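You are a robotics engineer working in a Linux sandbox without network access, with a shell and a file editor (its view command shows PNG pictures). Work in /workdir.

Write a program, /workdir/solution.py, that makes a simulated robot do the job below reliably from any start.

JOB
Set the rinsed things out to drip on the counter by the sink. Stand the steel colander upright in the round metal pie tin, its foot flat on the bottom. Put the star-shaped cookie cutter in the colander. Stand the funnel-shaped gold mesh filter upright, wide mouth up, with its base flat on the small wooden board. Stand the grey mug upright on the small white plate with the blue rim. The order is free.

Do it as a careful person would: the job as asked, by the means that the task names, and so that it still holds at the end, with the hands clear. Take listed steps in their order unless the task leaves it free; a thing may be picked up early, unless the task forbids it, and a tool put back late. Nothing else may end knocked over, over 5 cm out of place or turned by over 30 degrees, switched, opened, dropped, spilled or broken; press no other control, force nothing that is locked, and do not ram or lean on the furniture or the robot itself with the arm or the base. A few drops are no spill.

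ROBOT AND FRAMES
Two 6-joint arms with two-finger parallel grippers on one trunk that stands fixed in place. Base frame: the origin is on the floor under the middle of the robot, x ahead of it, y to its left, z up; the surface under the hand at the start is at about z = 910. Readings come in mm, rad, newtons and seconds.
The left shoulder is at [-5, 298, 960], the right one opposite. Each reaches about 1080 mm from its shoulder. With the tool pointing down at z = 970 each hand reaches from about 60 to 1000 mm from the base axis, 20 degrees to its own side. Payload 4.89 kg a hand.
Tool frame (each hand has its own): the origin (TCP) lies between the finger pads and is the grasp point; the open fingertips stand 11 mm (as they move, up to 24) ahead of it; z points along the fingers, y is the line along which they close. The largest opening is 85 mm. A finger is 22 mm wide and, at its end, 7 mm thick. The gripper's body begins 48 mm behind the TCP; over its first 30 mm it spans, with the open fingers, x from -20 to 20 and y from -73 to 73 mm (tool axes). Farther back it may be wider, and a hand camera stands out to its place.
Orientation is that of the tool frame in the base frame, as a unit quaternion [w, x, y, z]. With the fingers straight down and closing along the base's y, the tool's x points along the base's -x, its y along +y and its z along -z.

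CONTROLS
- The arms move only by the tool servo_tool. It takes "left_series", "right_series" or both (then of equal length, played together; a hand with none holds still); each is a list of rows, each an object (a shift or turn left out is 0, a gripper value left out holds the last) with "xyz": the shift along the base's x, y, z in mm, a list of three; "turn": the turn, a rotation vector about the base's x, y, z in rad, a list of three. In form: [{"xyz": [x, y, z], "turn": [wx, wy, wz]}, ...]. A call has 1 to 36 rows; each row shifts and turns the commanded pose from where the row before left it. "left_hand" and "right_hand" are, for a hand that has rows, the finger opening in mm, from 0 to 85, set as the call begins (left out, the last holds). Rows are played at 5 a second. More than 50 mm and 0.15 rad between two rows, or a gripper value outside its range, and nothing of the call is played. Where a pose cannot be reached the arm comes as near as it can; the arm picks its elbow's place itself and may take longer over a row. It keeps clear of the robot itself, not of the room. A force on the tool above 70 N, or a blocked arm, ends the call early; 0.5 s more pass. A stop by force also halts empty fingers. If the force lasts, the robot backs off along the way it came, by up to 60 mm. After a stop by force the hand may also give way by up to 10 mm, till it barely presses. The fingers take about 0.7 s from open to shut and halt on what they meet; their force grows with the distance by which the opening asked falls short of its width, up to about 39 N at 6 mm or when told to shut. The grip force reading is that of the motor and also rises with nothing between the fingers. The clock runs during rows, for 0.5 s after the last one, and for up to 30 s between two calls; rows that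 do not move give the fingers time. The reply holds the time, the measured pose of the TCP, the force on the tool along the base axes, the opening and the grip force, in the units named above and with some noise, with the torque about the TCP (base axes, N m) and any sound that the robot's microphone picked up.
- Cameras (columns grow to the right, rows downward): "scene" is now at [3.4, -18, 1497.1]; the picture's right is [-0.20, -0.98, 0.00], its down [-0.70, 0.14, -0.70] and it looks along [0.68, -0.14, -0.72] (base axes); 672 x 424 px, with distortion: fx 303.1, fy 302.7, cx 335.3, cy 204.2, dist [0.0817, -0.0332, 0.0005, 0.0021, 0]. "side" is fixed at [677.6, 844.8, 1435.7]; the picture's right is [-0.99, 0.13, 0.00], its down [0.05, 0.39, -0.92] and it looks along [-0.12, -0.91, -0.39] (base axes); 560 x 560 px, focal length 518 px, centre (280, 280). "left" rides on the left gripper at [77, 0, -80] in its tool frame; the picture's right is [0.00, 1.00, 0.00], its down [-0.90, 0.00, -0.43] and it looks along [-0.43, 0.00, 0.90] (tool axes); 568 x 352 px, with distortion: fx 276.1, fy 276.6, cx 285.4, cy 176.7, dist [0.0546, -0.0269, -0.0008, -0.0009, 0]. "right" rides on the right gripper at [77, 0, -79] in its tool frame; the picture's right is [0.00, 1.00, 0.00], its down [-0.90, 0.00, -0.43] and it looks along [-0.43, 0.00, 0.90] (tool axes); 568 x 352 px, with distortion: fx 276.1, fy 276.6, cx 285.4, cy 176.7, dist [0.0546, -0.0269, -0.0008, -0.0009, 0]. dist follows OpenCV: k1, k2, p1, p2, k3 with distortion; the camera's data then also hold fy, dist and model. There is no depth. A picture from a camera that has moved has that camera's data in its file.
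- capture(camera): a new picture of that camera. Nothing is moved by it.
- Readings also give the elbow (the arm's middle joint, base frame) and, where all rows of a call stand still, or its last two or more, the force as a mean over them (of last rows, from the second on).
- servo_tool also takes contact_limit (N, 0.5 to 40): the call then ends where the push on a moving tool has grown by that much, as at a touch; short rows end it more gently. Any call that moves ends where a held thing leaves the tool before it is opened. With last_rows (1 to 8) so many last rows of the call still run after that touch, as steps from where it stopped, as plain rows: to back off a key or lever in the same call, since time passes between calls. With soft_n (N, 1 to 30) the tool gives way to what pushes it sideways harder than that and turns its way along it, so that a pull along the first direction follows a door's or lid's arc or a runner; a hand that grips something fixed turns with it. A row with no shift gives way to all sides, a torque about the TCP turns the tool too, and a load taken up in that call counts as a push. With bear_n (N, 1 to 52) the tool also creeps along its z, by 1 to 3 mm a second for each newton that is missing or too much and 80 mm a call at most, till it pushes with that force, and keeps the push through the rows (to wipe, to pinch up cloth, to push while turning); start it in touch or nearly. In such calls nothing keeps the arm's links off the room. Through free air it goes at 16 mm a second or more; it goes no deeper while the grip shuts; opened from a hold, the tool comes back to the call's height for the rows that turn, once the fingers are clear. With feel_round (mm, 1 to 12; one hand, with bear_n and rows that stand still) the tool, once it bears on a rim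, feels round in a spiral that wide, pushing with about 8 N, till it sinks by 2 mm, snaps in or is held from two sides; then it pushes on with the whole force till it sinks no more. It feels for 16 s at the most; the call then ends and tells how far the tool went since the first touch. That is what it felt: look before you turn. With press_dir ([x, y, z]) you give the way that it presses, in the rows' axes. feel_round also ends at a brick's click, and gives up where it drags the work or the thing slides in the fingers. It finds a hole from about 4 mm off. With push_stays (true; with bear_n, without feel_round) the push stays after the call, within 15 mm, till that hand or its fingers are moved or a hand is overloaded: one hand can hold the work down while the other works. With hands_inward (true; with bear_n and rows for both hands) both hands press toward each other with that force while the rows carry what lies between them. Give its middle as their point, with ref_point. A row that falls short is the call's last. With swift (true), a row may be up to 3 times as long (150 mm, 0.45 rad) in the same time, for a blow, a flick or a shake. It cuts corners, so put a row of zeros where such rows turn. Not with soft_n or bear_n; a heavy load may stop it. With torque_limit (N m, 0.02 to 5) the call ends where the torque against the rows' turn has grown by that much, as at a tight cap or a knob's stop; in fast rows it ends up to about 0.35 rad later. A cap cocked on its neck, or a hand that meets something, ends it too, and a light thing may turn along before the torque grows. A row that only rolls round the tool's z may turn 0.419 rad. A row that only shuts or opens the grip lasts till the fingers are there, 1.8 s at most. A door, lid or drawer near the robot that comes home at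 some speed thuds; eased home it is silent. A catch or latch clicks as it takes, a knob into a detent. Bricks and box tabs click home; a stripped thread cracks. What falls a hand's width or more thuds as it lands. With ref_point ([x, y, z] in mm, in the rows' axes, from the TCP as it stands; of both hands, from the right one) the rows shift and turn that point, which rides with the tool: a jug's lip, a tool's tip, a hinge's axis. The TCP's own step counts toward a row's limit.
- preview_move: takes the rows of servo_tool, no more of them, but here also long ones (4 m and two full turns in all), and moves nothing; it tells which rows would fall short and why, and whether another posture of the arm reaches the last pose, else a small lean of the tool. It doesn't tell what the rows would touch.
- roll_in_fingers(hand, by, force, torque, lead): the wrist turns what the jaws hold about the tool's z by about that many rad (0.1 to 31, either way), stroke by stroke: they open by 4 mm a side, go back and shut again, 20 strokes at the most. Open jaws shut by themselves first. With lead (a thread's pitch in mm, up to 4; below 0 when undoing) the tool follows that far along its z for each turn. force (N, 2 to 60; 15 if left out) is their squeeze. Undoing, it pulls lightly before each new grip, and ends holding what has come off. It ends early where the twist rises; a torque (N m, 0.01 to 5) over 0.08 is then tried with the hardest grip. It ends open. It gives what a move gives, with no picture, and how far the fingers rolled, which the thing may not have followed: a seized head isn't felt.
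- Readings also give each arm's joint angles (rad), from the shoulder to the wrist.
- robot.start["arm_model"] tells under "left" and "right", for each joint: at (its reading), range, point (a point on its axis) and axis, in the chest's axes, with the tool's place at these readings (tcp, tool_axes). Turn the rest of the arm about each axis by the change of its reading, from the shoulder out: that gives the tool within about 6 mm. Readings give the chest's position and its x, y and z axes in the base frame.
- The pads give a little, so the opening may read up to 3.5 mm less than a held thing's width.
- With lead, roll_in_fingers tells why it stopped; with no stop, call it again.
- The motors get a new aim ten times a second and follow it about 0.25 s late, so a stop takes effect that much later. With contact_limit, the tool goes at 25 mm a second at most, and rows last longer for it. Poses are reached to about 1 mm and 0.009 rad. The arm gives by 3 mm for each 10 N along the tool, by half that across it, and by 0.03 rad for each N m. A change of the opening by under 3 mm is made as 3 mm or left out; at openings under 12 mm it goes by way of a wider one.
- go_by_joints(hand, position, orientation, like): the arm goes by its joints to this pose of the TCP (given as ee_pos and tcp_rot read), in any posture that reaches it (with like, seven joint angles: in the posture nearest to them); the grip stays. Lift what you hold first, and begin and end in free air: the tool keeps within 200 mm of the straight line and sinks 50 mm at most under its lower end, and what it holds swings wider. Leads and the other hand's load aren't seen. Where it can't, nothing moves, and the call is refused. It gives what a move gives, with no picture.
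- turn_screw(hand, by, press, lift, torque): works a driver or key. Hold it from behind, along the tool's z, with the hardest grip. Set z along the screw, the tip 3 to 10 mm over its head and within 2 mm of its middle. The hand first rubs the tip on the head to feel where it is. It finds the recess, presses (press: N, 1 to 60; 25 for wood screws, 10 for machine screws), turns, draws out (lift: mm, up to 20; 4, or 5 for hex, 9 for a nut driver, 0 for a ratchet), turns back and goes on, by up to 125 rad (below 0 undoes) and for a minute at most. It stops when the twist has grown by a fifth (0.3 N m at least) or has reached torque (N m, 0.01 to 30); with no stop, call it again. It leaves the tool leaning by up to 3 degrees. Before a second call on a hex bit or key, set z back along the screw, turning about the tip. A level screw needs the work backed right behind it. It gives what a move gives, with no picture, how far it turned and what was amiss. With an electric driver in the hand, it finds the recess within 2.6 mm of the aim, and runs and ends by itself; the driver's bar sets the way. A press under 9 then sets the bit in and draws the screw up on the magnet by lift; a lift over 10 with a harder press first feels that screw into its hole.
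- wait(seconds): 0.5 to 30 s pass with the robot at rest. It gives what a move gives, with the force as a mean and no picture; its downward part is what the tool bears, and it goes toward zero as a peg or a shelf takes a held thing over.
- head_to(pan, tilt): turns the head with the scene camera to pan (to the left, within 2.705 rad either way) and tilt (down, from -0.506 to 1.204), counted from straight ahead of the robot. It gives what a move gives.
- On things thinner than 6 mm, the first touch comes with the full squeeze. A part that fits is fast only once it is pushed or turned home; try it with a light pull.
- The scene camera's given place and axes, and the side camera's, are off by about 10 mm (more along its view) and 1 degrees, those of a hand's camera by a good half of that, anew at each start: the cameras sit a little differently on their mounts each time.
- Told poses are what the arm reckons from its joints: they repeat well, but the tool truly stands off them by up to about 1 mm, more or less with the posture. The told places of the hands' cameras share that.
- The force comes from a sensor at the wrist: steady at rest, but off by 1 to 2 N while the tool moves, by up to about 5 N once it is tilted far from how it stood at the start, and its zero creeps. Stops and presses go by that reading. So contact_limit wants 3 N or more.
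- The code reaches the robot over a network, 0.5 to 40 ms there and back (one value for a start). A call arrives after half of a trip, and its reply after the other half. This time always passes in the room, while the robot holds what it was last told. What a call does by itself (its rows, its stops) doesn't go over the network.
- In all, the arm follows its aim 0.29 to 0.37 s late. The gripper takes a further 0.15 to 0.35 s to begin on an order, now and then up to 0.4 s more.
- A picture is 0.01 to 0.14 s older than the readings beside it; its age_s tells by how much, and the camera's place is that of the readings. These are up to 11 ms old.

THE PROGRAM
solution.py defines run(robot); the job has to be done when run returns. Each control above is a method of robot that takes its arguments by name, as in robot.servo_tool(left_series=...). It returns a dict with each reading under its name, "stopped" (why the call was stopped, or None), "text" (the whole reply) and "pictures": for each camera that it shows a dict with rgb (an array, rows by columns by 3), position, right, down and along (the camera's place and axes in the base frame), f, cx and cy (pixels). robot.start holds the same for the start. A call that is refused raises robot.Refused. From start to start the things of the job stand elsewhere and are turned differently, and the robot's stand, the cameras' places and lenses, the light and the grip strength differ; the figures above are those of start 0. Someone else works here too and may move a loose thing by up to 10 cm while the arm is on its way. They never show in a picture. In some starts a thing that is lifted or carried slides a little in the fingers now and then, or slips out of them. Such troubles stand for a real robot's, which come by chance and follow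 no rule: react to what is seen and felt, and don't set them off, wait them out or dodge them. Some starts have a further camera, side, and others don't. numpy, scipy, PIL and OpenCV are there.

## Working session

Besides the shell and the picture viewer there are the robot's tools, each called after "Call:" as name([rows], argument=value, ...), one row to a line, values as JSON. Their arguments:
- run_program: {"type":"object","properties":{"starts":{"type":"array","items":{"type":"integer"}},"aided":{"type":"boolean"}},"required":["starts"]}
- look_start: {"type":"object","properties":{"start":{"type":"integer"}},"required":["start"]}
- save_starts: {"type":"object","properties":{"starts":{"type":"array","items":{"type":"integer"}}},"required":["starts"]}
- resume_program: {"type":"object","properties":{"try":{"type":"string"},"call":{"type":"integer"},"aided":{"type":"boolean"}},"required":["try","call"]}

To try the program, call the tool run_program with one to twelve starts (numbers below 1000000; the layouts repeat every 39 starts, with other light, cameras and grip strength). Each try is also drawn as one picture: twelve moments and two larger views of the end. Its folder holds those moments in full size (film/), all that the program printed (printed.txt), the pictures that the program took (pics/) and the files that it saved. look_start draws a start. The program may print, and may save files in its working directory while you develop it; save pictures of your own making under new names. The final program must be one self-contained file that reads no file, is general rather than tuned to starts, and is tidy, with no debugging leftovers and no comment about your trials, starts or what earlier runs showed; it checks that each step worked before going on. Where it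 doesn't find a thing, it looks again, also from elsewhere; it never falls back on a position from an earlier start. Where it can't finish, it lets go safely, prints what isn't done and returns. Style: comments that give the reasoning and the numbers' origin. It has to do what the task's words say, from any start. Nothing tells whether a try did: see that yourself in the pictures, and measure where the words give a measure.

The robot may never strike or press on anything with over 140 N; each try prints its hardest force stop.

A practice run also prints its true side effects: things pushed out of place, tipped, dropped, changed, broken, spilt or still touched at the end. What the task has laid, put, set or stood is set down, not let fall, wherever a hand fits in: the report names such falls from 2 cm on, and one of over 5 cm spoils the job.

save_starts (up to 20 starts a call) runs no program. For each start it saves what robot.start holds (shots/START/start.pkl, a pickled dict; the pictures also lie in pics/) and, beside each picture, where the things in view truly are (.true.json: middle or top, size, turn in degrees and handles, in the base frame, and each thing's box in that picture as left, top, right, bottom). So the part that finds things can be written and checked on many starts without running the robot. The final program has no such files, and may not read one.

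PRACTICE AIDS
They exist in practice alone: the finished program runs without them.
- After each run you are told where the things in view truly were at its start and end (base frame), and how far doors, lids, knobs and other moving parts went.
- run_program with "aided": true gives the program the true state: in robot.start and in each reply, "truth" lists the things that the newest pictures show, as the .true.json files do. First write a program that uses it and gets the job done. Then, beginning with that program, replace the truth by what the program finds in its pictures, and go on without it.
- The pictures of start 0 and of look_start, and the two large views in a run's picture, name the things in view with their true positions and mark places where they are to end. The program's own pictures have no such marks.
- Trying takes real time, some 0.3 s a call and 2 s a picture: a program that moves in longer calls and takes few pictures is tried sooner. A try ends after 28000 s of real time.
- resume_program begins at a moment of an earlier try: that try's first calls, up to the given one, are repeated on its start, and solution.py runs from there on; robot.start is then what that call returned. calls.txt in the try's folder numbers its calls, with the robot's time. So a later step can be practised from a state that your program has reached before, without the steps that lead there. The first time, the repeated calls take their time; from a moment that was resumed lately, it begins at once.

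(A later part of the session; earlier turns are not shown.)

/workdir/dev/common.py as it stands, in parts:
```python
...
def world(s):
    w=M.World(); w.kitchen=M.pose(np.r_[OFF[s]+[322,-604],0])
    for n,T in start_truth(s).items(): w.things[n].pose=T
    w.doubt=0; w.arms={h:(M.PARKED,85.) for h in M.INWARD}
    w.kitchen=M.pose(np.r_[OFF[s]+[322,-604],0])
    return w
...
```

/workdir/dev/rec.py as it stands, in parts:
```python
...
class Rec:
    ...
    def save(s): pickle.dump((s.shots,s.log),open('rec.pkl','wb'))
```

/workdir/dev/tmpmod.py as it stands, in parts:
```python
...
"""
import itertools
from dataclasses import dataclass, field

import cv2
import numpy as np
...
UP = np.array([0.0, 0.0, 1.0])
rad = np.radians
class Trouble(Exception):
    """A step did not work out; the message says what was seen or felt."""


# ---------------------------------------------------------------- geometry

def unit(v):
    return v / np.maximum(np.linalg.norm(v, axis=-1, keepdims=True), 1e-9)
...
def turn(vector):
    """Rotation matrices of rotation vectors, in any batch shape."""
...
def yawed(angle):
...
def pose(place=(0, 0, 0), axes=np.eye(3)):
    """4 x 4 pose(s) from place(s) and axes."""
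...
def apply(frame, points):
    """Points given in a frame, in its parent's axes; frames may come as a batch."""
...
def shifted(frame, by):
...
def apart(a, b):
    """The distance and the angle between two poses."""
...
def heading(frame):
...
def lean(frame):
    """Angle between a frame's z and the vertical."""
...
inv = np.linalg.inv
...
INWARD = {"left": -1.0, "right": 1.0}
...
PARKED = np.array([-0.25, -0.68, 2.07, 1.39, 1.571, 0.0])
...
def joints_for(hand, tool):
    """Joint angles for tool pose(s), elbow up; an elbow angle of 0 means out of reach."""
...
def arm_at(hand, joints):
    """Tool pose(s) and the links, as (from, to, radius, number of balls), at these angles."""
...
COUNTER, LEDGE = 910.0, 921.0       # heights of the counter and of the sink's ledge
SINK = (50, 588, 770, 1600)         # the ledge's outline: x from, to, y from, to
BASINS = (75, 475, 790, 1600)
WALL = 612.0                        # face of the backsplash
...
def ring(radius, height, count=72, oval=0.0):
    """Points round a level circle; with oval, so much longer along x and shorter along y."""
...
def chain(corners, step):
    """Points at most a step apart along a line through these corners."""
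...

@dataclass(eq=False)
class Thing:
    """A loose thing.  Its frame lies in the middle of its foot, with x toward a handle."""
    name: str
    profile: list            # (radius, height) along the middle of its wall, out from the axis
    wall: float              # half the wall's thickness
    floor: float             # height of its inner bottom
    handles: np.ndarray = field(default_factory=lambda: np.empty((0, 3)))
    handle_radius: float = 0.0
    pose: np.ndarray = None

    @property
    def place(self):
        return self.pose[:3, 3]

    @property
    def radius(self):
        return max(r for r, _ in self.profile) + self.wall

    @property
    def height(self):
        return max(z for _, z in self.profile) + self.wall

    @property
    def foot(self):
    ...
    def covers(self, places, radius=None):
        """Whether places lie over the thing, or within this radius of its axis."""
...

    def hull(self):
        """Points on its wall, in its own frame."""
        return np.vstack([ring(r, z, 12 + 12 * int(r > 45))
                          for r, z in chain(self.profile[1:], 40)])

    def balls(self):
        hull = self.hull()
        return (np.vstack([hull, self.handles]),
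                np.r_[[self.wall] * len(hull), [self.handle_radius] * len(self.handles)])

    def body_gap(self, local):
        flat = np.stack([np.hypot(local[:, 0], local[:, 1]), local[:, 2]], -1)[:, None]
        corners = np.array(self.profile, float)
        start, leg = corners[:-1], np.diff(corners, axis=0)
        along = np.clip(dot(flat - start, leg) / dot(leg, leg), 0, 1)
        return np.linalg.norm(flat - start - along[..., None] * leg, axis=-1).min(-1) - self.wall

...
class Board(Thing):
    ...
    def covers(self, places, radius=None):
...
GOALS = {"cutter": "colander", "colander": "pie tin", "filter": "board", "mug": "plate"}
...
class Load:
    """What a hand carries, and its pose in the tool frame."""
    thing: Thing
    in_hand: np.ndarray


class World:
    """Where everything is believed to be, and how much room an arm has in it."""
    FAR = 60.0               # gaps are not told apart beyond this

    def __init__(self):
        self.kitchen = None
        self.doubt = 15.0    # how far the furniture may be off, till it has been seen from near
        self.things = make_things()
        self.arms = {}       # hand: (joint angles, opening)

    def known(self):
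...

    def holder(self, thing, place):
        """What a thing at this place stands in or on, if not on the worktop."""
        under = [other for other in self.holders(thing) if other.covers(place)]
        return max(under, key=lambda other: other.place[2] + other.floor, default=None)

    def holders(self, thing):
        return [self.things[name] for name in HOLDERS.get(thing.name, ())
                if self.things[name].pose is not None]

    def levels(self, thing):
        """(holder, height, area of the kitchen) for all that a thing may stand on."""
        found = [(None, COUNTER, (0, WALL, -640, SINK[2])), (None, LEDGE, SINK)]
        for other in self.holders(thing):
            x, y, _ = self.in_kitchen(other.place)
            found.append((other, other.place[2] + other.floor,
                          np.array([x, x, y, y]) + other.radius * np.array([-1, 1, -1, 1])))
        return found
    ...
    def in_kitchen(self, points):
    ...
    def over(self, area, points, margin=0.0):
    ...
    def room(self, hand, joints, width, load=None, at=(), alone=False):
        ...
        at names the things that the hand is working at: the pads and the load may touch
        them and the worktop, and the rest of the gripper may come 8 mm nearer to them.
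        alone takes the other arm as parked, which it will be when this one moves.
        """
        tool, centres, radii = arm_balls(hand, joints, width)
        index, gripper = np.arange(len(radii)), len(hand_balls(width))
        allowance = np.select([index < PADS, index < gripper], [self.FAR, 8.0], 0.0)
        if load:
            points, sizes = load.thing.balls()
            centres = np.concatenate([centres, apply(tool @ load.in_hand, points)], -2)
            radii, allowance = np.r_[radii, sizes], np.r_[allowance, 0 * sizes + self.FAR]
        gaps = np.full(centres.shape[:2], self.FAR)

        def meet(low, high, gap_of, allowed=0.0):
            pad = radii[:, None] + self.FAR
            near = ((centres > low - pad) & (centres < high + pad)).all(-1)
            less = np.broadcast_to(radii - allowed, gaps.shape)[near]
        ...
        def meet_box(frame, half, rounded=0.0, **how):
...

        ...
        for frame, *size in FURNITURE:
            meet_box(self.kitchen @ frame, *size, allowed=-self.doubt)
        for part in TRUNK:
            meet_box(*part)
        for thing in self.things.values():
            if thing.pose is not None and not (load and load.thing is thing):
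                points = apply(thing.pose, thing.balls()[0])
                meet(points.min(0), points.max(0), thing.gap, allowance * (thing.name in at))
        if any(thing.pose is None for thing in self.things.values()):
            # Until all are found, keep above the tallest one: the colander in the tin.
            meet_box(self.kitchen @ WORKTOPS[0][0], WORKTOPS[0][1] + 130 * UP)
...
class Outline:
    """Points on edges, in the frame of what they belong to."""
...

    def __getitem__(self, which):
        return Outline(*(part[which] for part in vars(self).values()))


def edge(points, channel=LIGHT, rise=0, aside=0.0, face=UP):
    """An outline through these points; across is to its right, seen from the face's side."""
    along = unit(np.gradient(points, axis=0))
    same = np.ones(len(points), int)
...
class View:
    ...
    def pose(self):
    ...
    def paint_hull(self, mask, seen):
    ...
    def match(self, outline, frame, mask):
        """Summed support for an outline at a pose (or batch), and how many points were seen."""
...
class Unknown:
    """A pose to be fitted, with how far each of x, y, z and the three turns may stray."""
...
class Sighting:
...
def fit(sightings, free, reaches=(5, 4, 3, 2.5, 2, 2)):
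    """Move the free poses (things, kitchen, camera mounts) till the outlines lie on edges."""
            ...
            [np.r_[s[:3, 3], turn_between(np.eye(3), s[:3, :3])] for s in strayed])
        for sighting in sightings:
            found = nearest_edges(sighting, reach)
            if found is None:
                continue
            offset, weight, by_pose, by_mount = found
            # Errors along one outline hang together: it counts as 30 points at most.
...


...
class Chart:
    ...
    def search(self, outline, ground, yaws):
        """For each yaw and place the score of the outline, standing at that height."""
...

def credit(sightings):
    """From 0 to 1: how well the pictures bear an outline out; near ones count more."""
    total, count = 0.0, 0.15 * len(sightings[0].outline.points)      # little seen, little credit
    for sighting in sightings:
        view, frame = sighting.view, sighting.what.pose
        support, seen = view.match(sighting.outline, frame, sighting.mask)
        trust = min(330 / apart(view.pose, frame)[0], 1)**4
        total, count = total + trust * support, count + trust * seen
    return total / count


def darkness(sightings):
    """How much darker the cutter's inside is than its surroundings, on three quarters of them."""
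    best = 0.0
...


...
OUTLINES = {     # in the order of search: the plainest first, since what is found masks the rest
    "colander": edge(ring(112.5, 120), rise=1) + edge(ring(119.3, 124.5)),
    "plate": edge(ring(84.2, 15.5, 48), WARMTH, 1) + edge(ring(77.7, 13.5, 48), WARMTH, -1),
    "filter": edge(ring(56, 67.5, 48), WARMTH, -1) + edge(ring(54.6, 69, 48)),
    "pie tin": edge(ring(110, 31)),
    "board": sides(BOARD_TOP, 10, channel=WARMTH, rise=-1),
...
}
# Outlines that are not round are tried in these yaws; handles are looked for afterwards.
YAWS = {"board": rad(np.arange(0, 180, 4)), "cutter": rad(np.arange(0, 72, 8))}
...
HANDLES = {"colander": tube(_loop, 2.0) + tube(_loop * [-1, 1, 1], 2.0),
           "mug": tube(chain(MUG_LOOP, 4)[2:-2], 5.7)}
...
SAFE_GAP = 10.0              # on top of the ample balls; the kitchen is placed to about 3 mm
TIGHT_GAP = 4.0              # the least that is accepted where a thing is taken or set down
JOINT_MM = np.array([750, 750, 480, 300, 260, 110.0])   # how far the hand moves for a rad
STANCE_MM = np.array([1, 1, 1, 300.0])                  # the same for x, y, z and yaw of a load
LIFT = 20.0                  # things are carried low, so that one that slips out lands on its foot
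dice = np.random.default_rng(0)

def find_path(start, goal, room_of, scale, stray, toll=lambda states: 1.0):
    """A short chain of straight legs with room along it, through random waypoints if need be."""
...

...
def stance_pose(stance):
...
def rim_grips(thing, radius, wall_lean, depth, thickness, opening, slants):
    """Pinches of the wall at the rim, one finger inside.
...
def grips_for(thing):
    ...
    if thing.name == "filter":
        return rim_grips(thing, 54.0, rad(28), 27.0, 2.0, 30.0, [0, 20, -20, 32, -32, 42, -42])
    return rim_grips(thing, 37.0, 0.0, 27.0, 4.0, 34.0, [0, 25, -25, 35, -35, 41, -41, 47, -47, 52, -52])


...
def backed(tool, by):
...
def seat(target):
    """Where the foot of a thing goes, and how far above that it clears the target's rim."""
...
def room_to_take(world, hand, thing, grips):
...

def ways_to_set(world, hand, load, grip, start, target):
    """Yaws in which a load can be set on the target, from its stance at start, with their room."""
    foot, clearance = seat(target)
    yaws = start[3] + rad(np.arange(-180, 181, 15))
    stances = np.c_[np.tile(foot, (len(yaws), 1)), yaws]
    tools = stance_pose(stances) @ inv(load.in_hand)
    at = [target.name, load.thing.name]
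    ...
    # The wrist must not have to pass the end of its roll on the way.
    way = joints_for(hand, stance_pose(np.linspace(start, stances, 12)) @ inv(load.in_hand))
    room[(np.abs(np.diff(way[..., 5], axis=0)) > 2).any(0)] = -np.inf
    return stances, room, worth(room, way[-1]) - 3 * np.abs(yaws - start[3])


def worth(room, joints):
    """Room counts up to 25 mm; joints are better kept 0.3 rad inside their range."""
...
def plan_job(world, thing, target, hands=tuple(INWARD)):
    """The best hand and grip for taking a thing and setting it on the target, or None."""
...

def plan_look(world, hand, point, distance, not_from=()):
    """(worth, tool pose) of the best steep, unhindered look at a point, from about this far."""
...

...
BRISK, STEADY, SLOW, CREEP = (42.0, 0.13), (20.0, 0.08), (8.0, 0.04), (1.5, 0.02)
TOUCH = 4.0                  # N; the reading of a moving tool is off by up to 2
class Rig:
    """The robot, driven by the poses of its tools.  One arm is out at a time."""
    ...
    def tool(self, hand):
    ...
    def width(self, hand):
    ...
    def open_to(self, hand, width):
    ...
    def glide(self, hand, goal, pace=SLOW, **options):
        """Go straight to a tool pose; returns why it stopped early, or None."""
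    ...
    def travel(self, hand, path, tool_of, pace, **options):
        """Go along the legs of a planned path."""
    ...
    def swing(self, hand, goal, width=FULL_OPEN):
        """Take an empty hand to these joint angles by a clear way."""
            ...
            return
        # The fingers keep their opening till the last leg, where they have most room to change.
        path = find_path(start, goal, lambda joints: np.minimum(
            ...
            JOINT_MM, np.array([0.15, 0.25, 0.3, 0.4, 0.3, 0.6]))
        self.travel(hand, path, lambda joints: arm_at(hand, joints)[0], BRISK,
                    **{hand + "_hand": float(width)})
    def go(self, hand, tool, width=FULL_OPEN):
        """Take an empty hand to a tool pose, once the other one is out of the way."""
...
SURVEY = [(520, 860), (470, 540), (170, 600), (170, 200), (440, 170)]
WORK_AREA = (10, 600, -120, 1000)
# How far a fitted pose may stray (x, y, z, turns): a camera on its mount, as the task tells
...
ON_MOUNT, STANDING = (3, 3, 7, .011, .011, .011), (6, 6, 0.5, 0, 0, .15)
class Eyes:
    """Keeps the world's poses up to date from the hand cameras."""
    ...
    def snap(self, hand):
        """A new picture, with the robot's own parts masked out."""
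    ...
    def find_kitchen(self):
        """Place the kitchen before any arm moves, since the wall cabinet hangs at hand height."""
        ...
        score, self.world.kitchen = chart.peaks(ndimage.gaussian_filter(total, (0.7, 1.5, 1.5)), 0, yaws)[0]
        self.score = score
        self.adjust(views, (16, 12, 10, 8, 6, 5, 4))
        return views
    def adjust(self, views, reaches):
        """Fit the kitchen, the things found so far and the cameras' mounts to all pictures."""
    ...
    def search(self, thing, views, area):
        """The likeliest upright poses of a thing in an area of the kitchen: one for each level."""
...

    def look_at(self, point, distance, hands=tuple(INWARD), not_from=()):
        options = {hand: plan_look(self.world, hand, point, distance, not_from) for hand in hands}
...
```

```bash
cd /workdir; python - <<'EOF'
def sub(p,a,b):
    s=open(p).read(); assert s.count(a)>=1,(p,a); open(p,'w').write(s.replace(a,b))
def between(p,a,b,new):
    s=open(p).read(); i=s.index(a); j=s.index(b,i) if b else len(s); open(p,'w').write(s[:i]+new+s[j:])
p='dev/parts/p2_world.py'
between(p,'    def hull(self):\n        """Points on its wall','    def body_gap','''    def hull(self):
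        """Points on its wall, 18 mm apart at most, in its own frame."""
        return np.vstack([ring(r, z, int(r / 2.8) + 4) for r, z in chain(self.profile[1:], 18)])

    @cached_property
    def balls(self):
        hull = self.hull()
        return (np.vstack([hull, self.handles]),
                np.r_[[self.wall] * len(hull), [self.handle_radius] * len(self.handles)])

''')
for f in ('p2_world','p7_eyes'): sub(f'dev/parts/{f}.py','.balls()','.balls')
sub('dev/cal.py','.balls()','.balls')
sub('dev/parts/p0_head.py',"from dataclasses import dataclass, field\n","from dataclasses import dataclass, field\nfrom functools import cached_property\n")
between(p,'    def holder(self, thing, place):','    def holders(','''    def holder(self, thing, place):
        """What a thing at this place is in or on, if not on the worktop."""
        under = [other for other in self.holders(thing)
                 if other.covers(place) and place[2] > other.place[2] + 0.6 * other.floor - 1]
        return max(under, key=lambda other: other.place[2] + other.floor, default=None)

    def riders(self, thing):
        return [other for other in self.known() if self.holder(other, other.place) is thing]

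    def move(self, thing, to):
        """Give a thing a new pose; what it holds goes along."""
        for rider in self.riders(thing):
            rider.pose = to @ inv(thing.pose) @ rider.pose
        thing.pose = to

''')
sub(p,'''        for thing in self.things.values():
            if thing.pose is not None and not (load and load.thing is thing):
''','''        carried = [load.thing, *self.riders(load.thing)] if load else []
        for thing in self.known():
            if thing not in carried:
''')
sub(p,"        if any(thing.pose is None for thing in self.things.values()):\n            # Until all are found, keep","        if not self.surveyed:\n            # Till the things have been looked for, keep")
sub(p,"        self.doubt = 15.0    # how far the furniture may be off, till it has been seen from near\n","        self.surveyed = False\n")
sub(p,"            meet_box(self.kitchen @ frame, *size, allowed=-self.doubt)","            # From the first pictures alone the kitchen may be 12 mm off.\n            meet_box(self.kitchen @ frame, *size, allowed=0 if self.surveyed else -12)")
sub('dev/common.py',"w.doubt=0","w.surveyed=True")
sub(p,'''    thing: Thing
    in_hand: np.ndarray
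''','''    thing: Thing
    in_hand: np.ndarray

    def tool_at(self, stance):
        """The tool pose(s) that hold it upright at stance(s): x, y, z of its foot, and yaw."""
        return pose(stance[..., :3], yawed(stance[..., 3])) @ inv(self.in_hand)
''')
sub(p,'''    @property
    def radius(self):''','''    @property
    def stance(self):
        return np.r_[self.place, heading(self.pose)]

    @property
    def radius(self):''')

p='dev/parts/p5_plan.py'
between(p,'def find_path(','@dataclass\nclass Grip','''def find_path(start, goal, hints, room_of, toll_of, scale, stray):
    """The cheapest chain of straight legs with room along it.

    Waypoints are the hints and, if need be, random ones; a leg costs its length times
    the toll at its ends.  Legs are only checked once they lie on the cheapest route.
    """
    end_gaps = np.nan_to_num(room_of(np.array([start, goal])), neginf=SAFE_GAP)

    def clear(a, b):
        states = np.linspace(a, b, int(np.linalg.norm((b - a) * scale) / 12) + 2)
        # Ends may be tight; the gap asked for grows with the distance from them.
        asked = [gap - 1.5 + 0.1 * np.linalg.norm((states - end) * scale, axis=-1)
                 for gap, end in zip(end_gaps, (start, goal))]
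        asked = np.minimum(np.minimum(*asked), SAFE_GAP)
        return all((room_of(states[part]) >= asked[part]).all()
                   for part in (np.s_[3::4], np.s_[1:]) if len(states[part]))

    for count in (0, 120, 500):
        # Random waypoints lie round the straight way; some keep a coordinate of either end.
        shape = count, len(start)
        share = dice.choice([0, 1, 0.25, 0.5, 0.75], (count, 1))
        size = dice.choice([0.3, 0.6, 1, 1.8], (count, 1))
        nodes = start + share * (goal - start) + size * stray * dice.normal(size=shape)
        nodes = np.choose(dice.choice(3, shape, p=[0.6, 0.2, 0.2]), [nodes, start, goal])
        nodes = np.vstack([hints, nodes])
        nodes = np.vstack([start, goal, nodes[room_of(nodes) > min(SAFE_GAP, *end_gaps)]])
        toll = toll_of(nodes)
        cost = cdist(nodes * scale, nodes * scale) * (toll + toll[:, None]) / 2 + 120
        checked = set()
        for _ in range(count + 30):
            length, before = dijkstra(cost, indices=0, return_predecessors=True)
            if not np.isfinite(length[1]):
                break
            route = [1]
            while route[0]:
                route.insert(0, before[route[0]])
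            for leg in zip(route, route[1:]):
                if leg not in checked and not clear(*nodes[list(leg)]):
                    cost[leg] = cost[leg[::-1]] = np.inf
                    break
                checked.add(leg)
            else:
                return nodes[route]
    raise Trouble("there is no clear way")


def plan_swing(world, hand, goal, width):
    """Joint angles that take an empty hand to the goal, while it opens or shuts to this width.

    It keeps high where it can, since a thing may have been moved since it was seen.
    """
    start, opening = world.arms[hand]
    ends = arm_at(hand, np.array([start, goal]))[0]
    hints = [shifted(backed(ends, back), [-near, 0, up]) for back, near, up in
             ((70, 0, 0), (140, 0, 0), (0, 0, 70), (0, 0, 140), (40, 120, 40), (60, 240, 60))]
    return find_path(
        start, goal, joints_for(hand, np.concatenate(hints)),
        lambda joints: np.minimum(*(world.room(hand, joints, w) for w in (opening, width))),
        lambda joints: 1 + np.maximum(COUNTER + 170 - arm_at(hand, joints)[0][:, 2, 3], 0) / 50,
        JOINT_MM, np.array([0.15, 0.25, 0.3, 0.4, 0.3, 0.6]))


def plan_carry(world, hand, load, width, start, goal, lowest=LIFT):
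    """Stances that take a load to the goal: upright, low, and never over a basin or the floor."""
    def room_of(stances):
        room = world.room(hand, joints_for(hand, load.tool_at(stances)), width, load, alone=True)
        places = stances[:, :3]
        safe = (world.over((0, WALL, -640, SINK[3]), places) & ~world.over(BASINS, places, 10)
                & (places[:, 2] > COUNTER + lowest - 8))
        return np.where(safe, room, -np.inf)

    hints = [np.r_[between[:2], z, between[3]] for between in np.linspace(start, goal, 7)
             for z in (start[2], goal[2], start[2] + 14, COUNTER + 52, COUNTER + 90, COUNTER + 145)]
    return find_path(start, goal, np.array(hints), room_of,
                     lambda stances: 1 + np.maximum(stances[:, 2] - COUNTER - lowest, 0) / 40,
                     STANCE_MM, np.array([90, 90, 25, 0.5]))


''')
sub(p,"tools = stance_pose(stances) @ inv(load.in_hand)","tools = load.tool_at(stances)")
sub(p,"way = joints_for(hand, stance_pose(np.linspace(start, stances, 12)) @ inv(load.in_hand))","way = joints_for(hand, load.tool_at(np.linspace(start, stances, 12)))")
sub(p,"    return stances, room, worth(room, way[-1]) - 3 * np.abs(yaws - start[3])","    value = worth(room, way[-1]) - 3 * np.abs(yaws - start[3])\n    return stances + [0, 0, clearance, 0], np.where(room < TIGHT_GAP, -np.inf, value)")
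sub(p,'''"""Yaws in which a load can be set on the target, from its stance at start, with their room."""''','''"""Stances just over the target from which a load can be set down, and what each is worth."""''')
sub(p,'''def ways_to_set(world, hand, load, grip, start, target):''','''def ways_to_set(world, hand, load, grip, target):''')
sub(p,'''    foot, clearance = seat(target)
    yaws''','''    (foot, clearance), start = seat(target), load.thing.stance
    yaws''')
between(p,'@dataclass\nclass Plan','def plan_look','''def plan_job(world, thing, target):
    """The best hand and grip for taking a thing and setting it on the target."""
    grips, plans = grips_for(thing), []
    for hand in INWARD:
        room = room_to_take(world, hand, thing, grips)
        joints = joints_for(hand, thing.pose @ np.array([grip.tool for grip in grips]))
        taking = worth(room, joints) - [grip.awkward for grip in grips]
        for i in np.argsort(-taking)[:90]:
            if room[i] < TIGHT_GAP or (len(plans) > 8 and taking[i] + 25 < max(p[0] for p in plans)):
                continue
            load = Load(thing, inv(grips[i].tool))
            stances, setting = ways_to_set(world, hand, load, grips[i], target)
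            if np.isfinite(setting.max()):
                plans.append((taking[i] + setting.max(), hand, grips[i], load,
                              stances[setting.argmax()]))
    for _, hand, grip, load, hover in sorted(plans, key=lambda plan: -plan[0])[:6]:
        with contextlib.suppress(Trouble):
            plan_carry(world, hand, load, grip.closed, thing.stance + [0, 0, LIFT, 0], hover)
            return hand, grip
    raise Trouble(f"no hand has room to take the {thing.name} to the {target.name}")


''')
sub('dev/parts/p0_head.py',"import itertools\n","import contextlib\nimport itertools\n")
sub(p,"rim_grips(thing, 54.0,","rim_grips(thing, 54.5,"); sub(p,"rim_grips(thing, 37.0,","rim_grips(thing, 37.6,")
p='dev/parts/p6_rig.py'
between(p,"        # The fingers keep their opening","        self.travel(hand, path, lambda joints","        path = plan_swing(self.world, hand, goal, width)\n")
p='dev/parts/p3_see.py'
sub(p,'''    def __getitem__(self, which):
        return Outline(*(part[which] for part in vars(self).values()))
''','''    def __getitem__(self, which):
        return Outline(*(part[which] for part in vars(self).values()))

    def moved(self, frame):
        return replace(self, points=apply(frame, self.points), along=self.along @ frame[:3, :3].T,
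                       across=self.across @ frame[:3, :3].T)
''')
sub('dev/parts/p0_head.py',"import dataclass, field","import dataclass, field, replace")
p='dev/parts/p4_find.py'
sub(p,'''    for sighting in sightings:
        view, frame = sighting.view, sighting.what.pose
        support, seen = view.match(sighting.outline, frame, sighting.mask)
        trust = min(330 / apart(view.pose, frame)[0], 1)**4
''','''    for sighting in sightings:
        view, frame = sighting.view, sighting.what.pose
        support, seen = view.match(sighting.outline, frame @ change, sighting.mask)
        trust = min(330 / apart(view.pose, frame)[0], 1)**4
''')
sub(p,'''def credit(sightings):
    """From 0 to 1: how well the pictures bear an outline out; near ones count more."""''','''def credit(sightings, change=np.eye(4)):
    """From 0 to 1: how well the pictures bear an outline out, or each of a batch of changes to it.

    Near pictures count more.
    """''')
sub(p,'''def darkness(''','''def changes(*ranges):
    """All poses with x, y, z and the three turns taken from these six lists."""
    grid = np.array(list(itertools.product(*ranges)), float)
    return pose(grid[:, :3], turn(grid[:, 3:]))


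def settle(sightings, trials):
    """Take the best of these changes to what is sighted, then fit it; returns its credit."""
    what = sightings[0].what
    what.pose = what.pose @ trials[credit(sightings, trials).argmax()]
    what.prior = what.pose
    fit(sightings, [what], (3, 2.5, 2, 2))
    return credit(sightings)


def darkness(''')
sub(p,'''# Outlines that are not round''','''# Midway between the credit of true places and that of the best false ones.
CREDIBLE = {"colander": 0.4, "plate": 0.45, "filter": 0.45, "pie tin": 0.42, "board": 0.55,
            "mug": 0.38, "cutter": 0.22}
# Outlines that are not round''')

p='dev/parts/p7_eyes.py'
sub(p,"        self.score = score\n","")
between(p,'    def look_at(',None,'''    def believe(self, thing, sightings):
        """How far over its threshold (1) the credit for a thing is."""
        score = credit(sightings) / CREDIBLE[thing.name]
        return min(score, darkness(sightings) / 0.3) if thing.name == "cutter" else score

    def find(self, thing, views, area=WORK_AREA):
        """Search an area for a thing; where it is found, it gets that pose."""
        found = []
        for _, guess in self.search(thing, views, area):
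            unknown = Unknown(guess, STANDING)
            sightings = self.sightings(thing, unknown, views)
            fit(sightings, [unknown])
            found.append((self.believe(thing, sightings), unknown.pose))
        score, where = max(found, key=lambda one: one[0], default=(0, None))
        self.note("find", thing, score, where)
        if score < 1:
            return False
        thing.pose = where
        self.turn_to_handle(thing, views)
        return True

    def turn_to_handle(self, thing, views):
        """Turn a round thing to where its handles are seen; tells whether that is plain."""
        if thing.name not in HANDLES:
            return True
        sightings = self.sightings(thing, Unknown(thing.pose), views, HANDLES[thing.name])
        for sighting in sightings:
            sighting.view.paint_hull(sighting.mask, apply(
                inv(sighting.view.pose) @ thing.pose, ring(thing.radius + 1, thing.height)))
        yaws = rad(np.arange(0, 360 if thing.name == "mug" else 180, 2))
        turns = pose(axes=yawed(yaws))
        scores = sum(trust(s) * s.view.match(s.outline, thing.pose @ turns, s.mask)[0]
                     for s in sightings) / len(HANDLES[thing.name].points)
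        thing.pose = thing.pose @ turns[scores.argmax()]
        self.note("handle", thing, scores.max() - np.roll(scores, -scores.argmax())[12:-12].max(), thing.pose)
        return scores.max() > np.roll(scores, -scores.argmax())[12:-12].max() + 0.12

    def confirm(self, thing, view):
        """Whether a thing stands within 10 mm of where it is thought to; corrects its pose."""
        unknown = Unknown(thing.pose, STANDING)
        sightings = self.sightings(thing, unknown, [view])
        near = np.arange(-9, 9.1, 1.5)
        yaws = {"board": rad([-3, 0, 3]), "cutter": rad(np.arange(-32, 33, 8))}.get(thing.name, [0])
        settle(sightings, changes(near, near, [0], [0], [0], yaws))
        self.note("confirm", thing, self.believe(thing, sightings), unknown.pose)
        if self.believe(thing, sightings) < 1:
            return False
        thing.pose = unknown.pose
        return True

    def follow_load(self, load, view):
        """Whether the load is still in the fingers; finds how it has slid or swung there."""
        thing = load.thing
        if thing.name == "cutter":
            held = 40 < view.width < 64              # the star is 44 to 58 mm across
        else:
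            pinch = pose(14 * UP)                    # about the middle of the pads' hold
            unknown = Unknown(view.tool @ pinch, (2, 1, 4, .1, .1, .02))
            outline = OUTLINES[thing.name].moved(inv(pinch) @ load.in_hand)
            swings = rad(np.arange(-21, 22, 1.5))
            score = settle([Sighting(view, unknown, outline, view.blocked)],
                           changes([0], [0], [-3, 0, 3, 6, 10], swings, swings, [0]))
            held = score > 0.75 * CREDIBLE[thing.name]
            self.note("load", thing, score / CREDIBLE[thing.name], unknown.pose @ inv(pinch) @ load.in_hand)
            if held:
                load.in_hand = inv(view.tool) @ unknown.pose @ inv(pinch) @ load.in_hand
        if held:
            self.world.move(thing, view.tool @ load.in_hand)
        return held

    def around(self, thing, reach):
        x, y, _ = self.world.in_kitchen(thing.place)
        return x - reach, x + reach, y - reach, y + reach

    def look_at(self, point, distance=300, not_from=()):
        """A picture of a point, by the hand that gets the best view that is not a known one."""
        eyes = [view.pose[:3, 3] for view in not_from]
        options = {hand: plan_look(self.world, hand, point, distance, eyes) for hand in INWARD}
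        hand = max(options, key=lambda hand: options[hand][0])
        if not np.isfinite(options[hand][0]):
            raise Trouble("no hand can get a view")
        self.rig.go(hand, options[hand][1])
        return self.snap(hand)

    def spots(self, places):
        return apply(self.world.kitchen, np.array([(x, y, COUNTER + 30) for x, y in places]))

    def survey(self):
        views = self.find_kitchen()
        for spot in self.spots(SURVEY):
            with contextlib.suppress(Trouble):
                views.append(self.look_at(spot))
        self.adjust(views, (8, 6, 5, 4, 3))
        things = [self.world.things[name] for name in OUTLINES]
        for spot in [*self.spots(SECOND_SURVEY), None]:
            if all([thing.pose is not None or self.find(thing, views) for thing in things]):
                break
            if spot is not None:
                with contextlib.suppress(Trouble):
                    views.append(self.look_at(spot, not_from=views))
        self.adjust(views, (4, 3, 2.5, 2, 2))
        self.world.surveyed = True
        for thing in self.world.known():
            self.make_sure_of_handle(thing, views)

    def make_sure_of_handle(self, thing, views):
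        for _ in range(2):
            if self.turn_to_handle(thing, views):
                return
            views = views + [self.look_at(thing.place + thing.height * UP, 220, views)]
        self.turn_to_handle(thing, views)

    def hunt(self, thing):
        """Look for a thing where it was last seen, then round there, then everywhere."""
        views = []
        last = [] if thing.pose is None else [thing.place + thing.height / 2 * UP] * 2
        for spot in [*last, *self.spots(SURVEY + SECOND_SURVEY)]:
            with contextlib.suppress(Trouble):
                views.append(self.look_at(spot, not_from=views))
                area = self.around(thing, 160) if len(views) <= len(last) else WORK_AREA
                if self.find(thing, views, area):
                    return self.make_sure_of_handle(thing, views)
        raise Trouble(f"the {thing.name} is nowhere to be seen")

    def note(self, *what):
        pass


''')
sub(p,"WORK_AREA =","SECOND_SURVEY = [(310, 330), (310, 30), (310, 700), (500, 340), (90, 400), (520, 760)]\nWORK_AREA =")
p='dev/parts/p4_find.py'
sub(p,'''        view, frame = sighting.view, sighting.what.pose
        support, seen = view.match(sighting.outline, frame @ change, sighting.mask)
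        trust = min(330 / apart(view.pose, frame)[0], 1)**4
        total, count = total + trust * support, count + trust * seen
''','''        support, seen = sighting.view.match(sighting.outline, sighting.what.pose @ change,
                                            sighting.mask)
        total, count = total + trust(sighting) * support, count + trust(sighting) * seen
''')
sub(p,'''def credit(sightings, change=np.eye(4)):
    """From 0 to 1: how well the pictures bear an outline out, or each of a batch of changes to it.

    Near pictures count more.
    """''','''def trust(sighting):
    """Near pictures count more."""
    return min(330 / apart(sighting.view.pose, sighting.what.pose)[0], 1)**4


def credit(sightings, change=np.eye(4)):
    """From 0 to 1: how well the pictures bear an outline out, after each of these changes."""''')
EOF
cat > dev/parts/p8_job.py <<'EOF'
# ---------------------------------------------------------------- the job

# How far the middle of a thing may be from that of its holder: the flat bottom's radius less
# the foot's.  The cutter only has to be inside the bowl.
LEEWAY = {"colander": 9.0, "mug": 13.0, "filter": 38.0, "cutter": 60.0}
ROUNDS = 6


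class Job:
    def __init__(self, robot):
        self.world = World()
        self.rig = Rig(robot, self.world)
        self.eyes = Eyes(self.rig, self.world)
        self.stale = set()   # things that may not be where they were last seen

    def in_place(self, thing, target):
        if thing.pose is None or target.pose is None:
            return False
        offset = thing.place - seat(target)[0]
        return np.linalg.norm(offset[:2]) < LEEWAY[thing.name] and abs(offset[2]) < 5

    def expect(self, thing, view):
        if not self.eyes.confirm(thing, view):
            raise Trouble(f"the {thing.name} is not seen where it should be")

    def take(self, hand, grip, thing):
        """Go round the wall with open fingers, looking on the way, and shut them."""
        rig = self.rig
        rig.go(hand, backed(thing.pose @ grip.tool, grip.way_in), grip.opening)
        self.expect(thing, self.eyes.snap(hand))
        try:
            for back in (grip.way_in, 0):
                if rig.glide(hand, backed(thing.pose @ grip.tool, back), contact_limit=TOUCH):
                    raise Trouble(f"the fingers met something on their way to the {thing.name}")
            self.expect(thing, self.eyes.snap(hand))
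            if apart(rig.tool(hand), thing.pose @ grip.tool)[0] > 2:
                rig.glide(hand, thing.pose @ grip.tool, contact_limit=TOUCH)
        except Trouble:
            self.let_go(hand, grip)
            raise
        rig.open_to(hand, 0)
        return Load(thing, inv(grip.tool))

    def look_with(self, hand, load):
        """A picture that shows the load still in the fingers."""
        view = self.eyes.snap(hand)
        if not self.eyes.follow_load(load, view):
            raise Dropped(f"the {load.thing.name} is not in the fingers")
        return view

    def lift(self, hand, load):
        """Raise the load till it hangs free and upright; it may sag in the pinch."""
        stance = load.thing.stance + [0, 0, LIFT, 0]
        for _ in range(3):
            self.rig.glide(hand, load.tool_at(stance))
            self.look_with(hand, load)
            if lean(load.thing.pose) < rad(3) and load.thing.place[2] > stance[2] - 5:
                return
        raise Trouble(f"the {load.thing.name} does not come up level")

    def carry(self, hand, load, goal, lowest=LIFT):
        start = load.thing.stance
        path = plan_carry(self.world, hand, load, self.rig.width(hand), start, goal, lowest)
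        try:
            self.rig.travel(hand, path, load.tool_at, STEADY)
        finally:
            self.world.move(load.thing, self.rig.tool(hand) @ load.in_hand)

    def lower(self, hand, load, foot):
        """Bring the load upright over this place and down till it touches; tells how high."""
        rig, now = self.rig, load.thing.stance
        for height, pace in ((now[2], SLOW), (foot[2] + 5, SLOW), (foot[2] - 12, CREEP)):
            if rig.glide(hand, load.tool_at(np.r_[foot[:2], height, now[3]]), pace,
                         contact_limit=TOUCH):
                break
        self.world.move(load.thing, rig.tool(hand) @ load.in_hand)
        return load.thing.place[2] - foot[2]

    def set_on(self, hand, grip, load, target):
        """Carry the load over the target and lower it till it stands there, still held."""
        thing = load.thing
        for _ in range(4):
            stances, value = ways_to_set(self.world, hand, load, grip, target)
            if not np.isfinite(value.max()):
                raise Trouble(f"there is no room to set the {thing.name} on the {target.name}")
            hover = stances[value.argmax()]
            self.carry(hand, load, hover)
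            view = self.look_with(hand, load)
            if not self.eyes.confirm(target, view):
                if not self.eyes.find(target, [view], self.eyes.around(target, 130)):
                    raise Trouble(f"the {target.name} is not seen where it should be")
                continue
            height = self.lower(hand, load, seat(target)[0])
            view = self.look_with(hand, load)
            self.eyes.note("touch", thing, height, thing.pose)
            if abs(height) < 6 and self.eyes.confirm(target, view) and self.in_place(thing, target):
                return
            self.rig.glide(hand, load.tool_at(np.r_[thing.place[:2], hover[2], thing.stance[3]]))
            self.look_with(hand, load)
        raise Trouble(f"the {thing.name} does not come to stand on the {target.name}")

    def let_go(self, hand, grip):
        """Open, and draw the fingers out the way they came."""
        self.rig.open_to(hand, grip.opening)
        self.rig.glide(hand, backed(self.rig.tool(hand), grip.way_in), contact_limit=2 * TOUCH)

    def put_back(self, hand, load, origin, over):
        """Return the load to where it stood, passing over things up to this height."""
        self.carry(hand, load, origin + [0, 0, over, 0], over)
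        self.look_with(hand, load)
        self.lower(hand, load, origin[:3])

    def move(self, thing, target):
        world = self.world
        hand, grip = plan_job(world, thing, target)
        origin = thing.stance
        load = self.take(hand, grip, thing)
        try:
            self.lift(hand, load)
            self.set_on(hand, grip, load, target)
        except Dropped:
            raise
        except Trouble:
            if self.eyes.follow_load(load, self.eyes.snap(hand)):
                self.put_back(hand, load, origin, max(thing.place[2] - origin[2], LIFT))
            raise
        finally:
            self.let_go(hand, grip)
        world.move(thing, pose(np.r_[thing.place[:2], seat(target)[0][2]], yawed(thing.stance[3])))
        self.expect(thing, self.eyes.snap(hand))

    def work(self):
        """Move what is not in place; after any trouble, look anew and try again."""
        self.eyes.survey()
        things = self.world.things
        self.stale = {thing for thing in things.values() if thing.pose is None}
        for _ in range(ROUNDS):
            for name, goal in GOALS.items():
                thing, target = things[name], things[goal]
                try:
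                    for unsure in (target, thing):
                        if unsure in self.stale:
                            self.eyes.hunt(unsure)
                            self.stale.remove(unsure)
                    if not self.in_place(thing, target):
                        self.move(thing, target)
                except Trouble as trouble:
                    print(f"{name}: {trouble}")
                    self.stale |= {thing, target}
            if not self.left_to_do():
                return

    def left_to_do(self):
        things = self.world.things
        return [name for name, goal in GOALS.items()
                if things[name] in self.stale or not self.in_place(things[name], things[goal])]


def run(robot):
    job = Job(robot)
    try:
        job.work()
    except (Trouble, robot.Refused) as trouble:
        print("stopped:", trouble)
    for hand in INWARD:
        with contextlib.suppress(Trouble, robot.Refused):
            job.rig.swing(hand, PARKED)
    for name in job.left_to_do():
        print(f"not done: the {name} is not known to be on the {GOALS[name]}")
EOF
python - <<'EOF'
s=open('/workdir/dev/parts/p0_head.py').read()
s=s.replace('''    """A step did not work out; the message says what was seen or felt."""
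''','''    """A step did not work out; the message says what was seen or felt."""


class Dropped(Trouble):
    """The fingers turned out to be empty."""
''');open('/workdir/dev/parts/p0_head.py','w').write(s)
EOF
cat > dev/x4.py <<'EOF'
NAME={'colander':'colander','pie tin':'pie tin','star cookie cutter':'cutter','mesh filter cone':'filter','small board':'board','grey mug':'mug','side plate':'plate'}
_run=run
def run(robot):
    r=Rec(robot); notes=[]; lines=[]
    def note(self,kind,thing,score,T):
        t={NAME.get(n):v for n,v in r.truth.items()}.get(thing.name); s=f'#{len(r.log)} p{len(r.shots)-1} {kind} {thing.name} {score:.2f}'
        if T is not None:
            s+=f' at {np.round(T[:3,3],1).tolist()} yaw {np.degrees(heading(T)):.0f} lean {np.degrees(lean(T)):.1f}'
            if t:
                c=apply(T,np.array([[{'mug':18.7,'cutter':0}.get(thing.name,0),0,t['size'][2]/2]]))[0]
                s+=f" err {np.round(c-t['centre'],1).tolist()} true yaw {t['yaw']:.0f} tilt {t['tilt']}"
        lines.append(s); notes.append((kind,thing.name,score,T,len(r.shots)-1,len(r.log),{n:x.pose for n,x in self.world.things.items()},{h:m.pose for h,m in self.mounts.items()},self.world.kitchen))
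    Eyes.note=note
    play=Rig.play
    def play2(self,hand,tools,**o):
        st=play(self,hand,tools,**o); R=self.reply
        lines.append(f"#{len(r.log)} t{R['t']} {hand[0]} n{len(tools)} {o if o else ''} -> {R[hand+'_ee_pos']} F{R[hand+'_contact_force']} w{R[hand+'_width']} {st or ''} {R.get('sound') or ''}"); return st
    Rig.play=play2
    try: _run(r)
    finally:
        r.save(); pickle.dump(notes,open('notes.pkl','wb')); open('trace.txt','w').write('\n'.join(lines)+'\n')
EOF
cat > dev/mk.sh <<'EOF'
#!/bin/bash
cd /workdir; bash dev/build.sh; cat dev/tmpmod.py dev/rec.py dev/x4.py > solution.py; python -c "import solution"
EOF
bash dev/mk.sh; cat > dev/t_plan.py <<'EOF'
from common import *
if __name__=='__main__':
  for s in eval(sys.argv[1]):
    if s==3: continue
    w=world(s); out=[]; t0=time.time()
    for a,b in M.GOALS.items():
        th,tg=w.things[a],w.things[b]; t1=time.time()
        try:
            hand,g=M.plan_job(w,th,tg); T=th.pose@g.tool
            for o in M.INWARD:
                if o!=hand: w.arms[o]=(M.PARKED,85.)
            p1=M.plan_swing(w,hand,M.joints_for(hand,M.backed(T,g.way_in)),g.opening)
            ld=M.Load(th,M.inv(g.tool)); st,v=M.ways_to_set(w,hand,ld,g,tg); hv=st[v.argmax()]
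            p2=M.plan_carry(w,hand,ld,g.closed,th.stance+[0,0,20,0],hv)
            w.move(th,M.pose(M.seat(tg)[0],M.yawed(hv[3]))); w.arms[hand]=(M.joints_for(hand,M.backed(th.pose@g.tool,g.way_in)),g.opening)
            out.append(f"{a[:3]} {hand[0]} t{180-np.degrees(M.lean(T)):.0f} s{len(p1)-1} z{[int(z-910) for z in p2[:,2]]} y{np.degrees(hv[3]-p2[0,3]):.0f} {time.time()-t1:.0f}s")
        except M.Trouble as x: out.append(f'{a[:3]} NONE {x}')
    print(s,' | '.join(out),flush=True)
EOF
python dev/t_plan.py "range(0,39,3)"
```

```text
0 cut NONE no hand has room to take the cutter to the colander | col r t24 s1 z[20, 46, 46] y0 2s | fil r t34 s2 z[20, 25] y-15 1s | mug l t52 s2 z[31, 30] y0 1s
6 cut NONE no hand has room to take the cutter to the colander | col r t24 s1 z[20, 46, 46] y0 2s | fil r t34 s2 z[20, 25] y0 1s | mug l t47 s2 z[31, 30] y0 4s
9 cut NONE no hand has room to take the cutter to the colander | col r t24 s1 z[20, 46, 46] y-15 2s | fil r t28 s2 z[20, 25, 25] y0 1s | mug l t47 s2 z[31, 30] y0 0s
12 cut NONE no hand has room to take the cutter to the colander | col r t24 s1 z[20, 46, 46] y0 1s | fil r t28 s2 z[20, 52, 25] y0 1s | mug l t41 s2 z[31, 30, 30] y0 1s
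15 cut NONE no hand has room to take the cutter to the colander | col r t24 s1 z[20, 46, 46] y-15 2s | fil r t49 s2 z[20, 34, 25] y0 1s | mug l t41 s2 z[31, 30, 30] y0 1s
18 cut NONE no hand has room to take the cutter to the colander | col r t24 s1 z[20, 46, 46] y0 2s | fil l t42 s2 z[20, 25] y0 1s | mug l t41 s4 z[31, 30] y-30 2s
21 cut NONE no hand has room to take the cutter to the colander | col r t24 s1 z[20, 46, 46] y0 2s | fil r t34 s2 z[20, 25, 25] y0 1s | mug l t41 s2 z[31, 30] y-30 0s
24 cut NONE no hand has room to take the cutter to the colander | col r t24 s1 z[20, 46, 46] y-15 8s | fil r t28 s2 z[20, 25] y0 1s | mug l t35 s2 z[31, 32, 30] y-45 4s
27 cut NONE no hand has room to take the cutter to the colander | col r t24 s1 z[20, 46, 46] y0 9s | fil r t42 s3 z[20, 25] y0 2s | mug l t47 s2 z[31, 30] y0 0s
30 cut NONE no hand has room to take the cutter to the colander | col r t24 s1 z[20, 46, 46] y0 2s | fil r t28 s2 z[20, 25, 25] y0 1s | mug l t47 s2 z[31, 30] y0 0s
33 cut NONE no hand has room to take the cutter to the colander | col r t24 s1 z[20, 46, 46] y0 2s | fil r t34 s2 z[20, 25] y30 1s | mug l t47 s2 z[31, 30] y0 0s
36 cut NONE no hand has room to take the cutter to the colander | col r t24 s1 z[20, 46, 46] y0 2s | fil r t34 s3 z[20, 20, 25] y15 4s | mug l t41 s2 z[31, 30, 30] y0 1s
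```

```bash
cd /workdir && ls dev dev/parts runs && wc -l dev/parts/* && cat dev/mk.sh dev/build.sh
```

```text
dev:
base.py
build.sh
cache
cal.py
common.py
fake.py
kit.pkl
m1.png
m2.png
mk.sh
mont.py
o1.txt
o2.txt
off.pkl
ortho.py
parts
rec.py
summ.py
t_avg.py
t_dbg.py
t_find.py
t_h.py
t_heat.py
t_k2.py
t_kit.py
t_kl.py
t_lay.py
t_mount.py
t_plan.py
t_prof.py
tmpmod.py
vis.py
x1.py
x2.py
x3.py
x4.py

dev/parts:
p0_head.py
p1_arm.py
p2_world.py
p3_see.py
p4_find.py
p5_plan.py
p6_rig.py
p7_eyes.py
p8_job.py

runs:
003_start0
004_start0
006_start0
007_start1
007_start11
007_start14
007_start16
007_start19
007_start2
007_start23
007_start28
007_start5
007_start7
007_start9
   97 dev/parts/p0_head.py
   97 dev/parts/p1_arm.py
  290 dev/parts/p2_world.py
  249 dev/parts/p3_see.py
  151 dev/parts/p4_find.py
  245 dev/parts/p5_plan.py
   88 dev/parts/p6_rig.py
  223 dev/parts/p7_eyes.py
  169 dev/parts/p8_job.py
 1609 total
#!/bin/bash
cd /workdir; bash dev/build.sh; cat dev/tmpmod.py dev/rec.py dev/x4.py > solution.py; python -c "import solution"
#!/bin/bash
cd /workdir; cat dev/parts/p[0-9]*.py > dev/tmpmod.py
```

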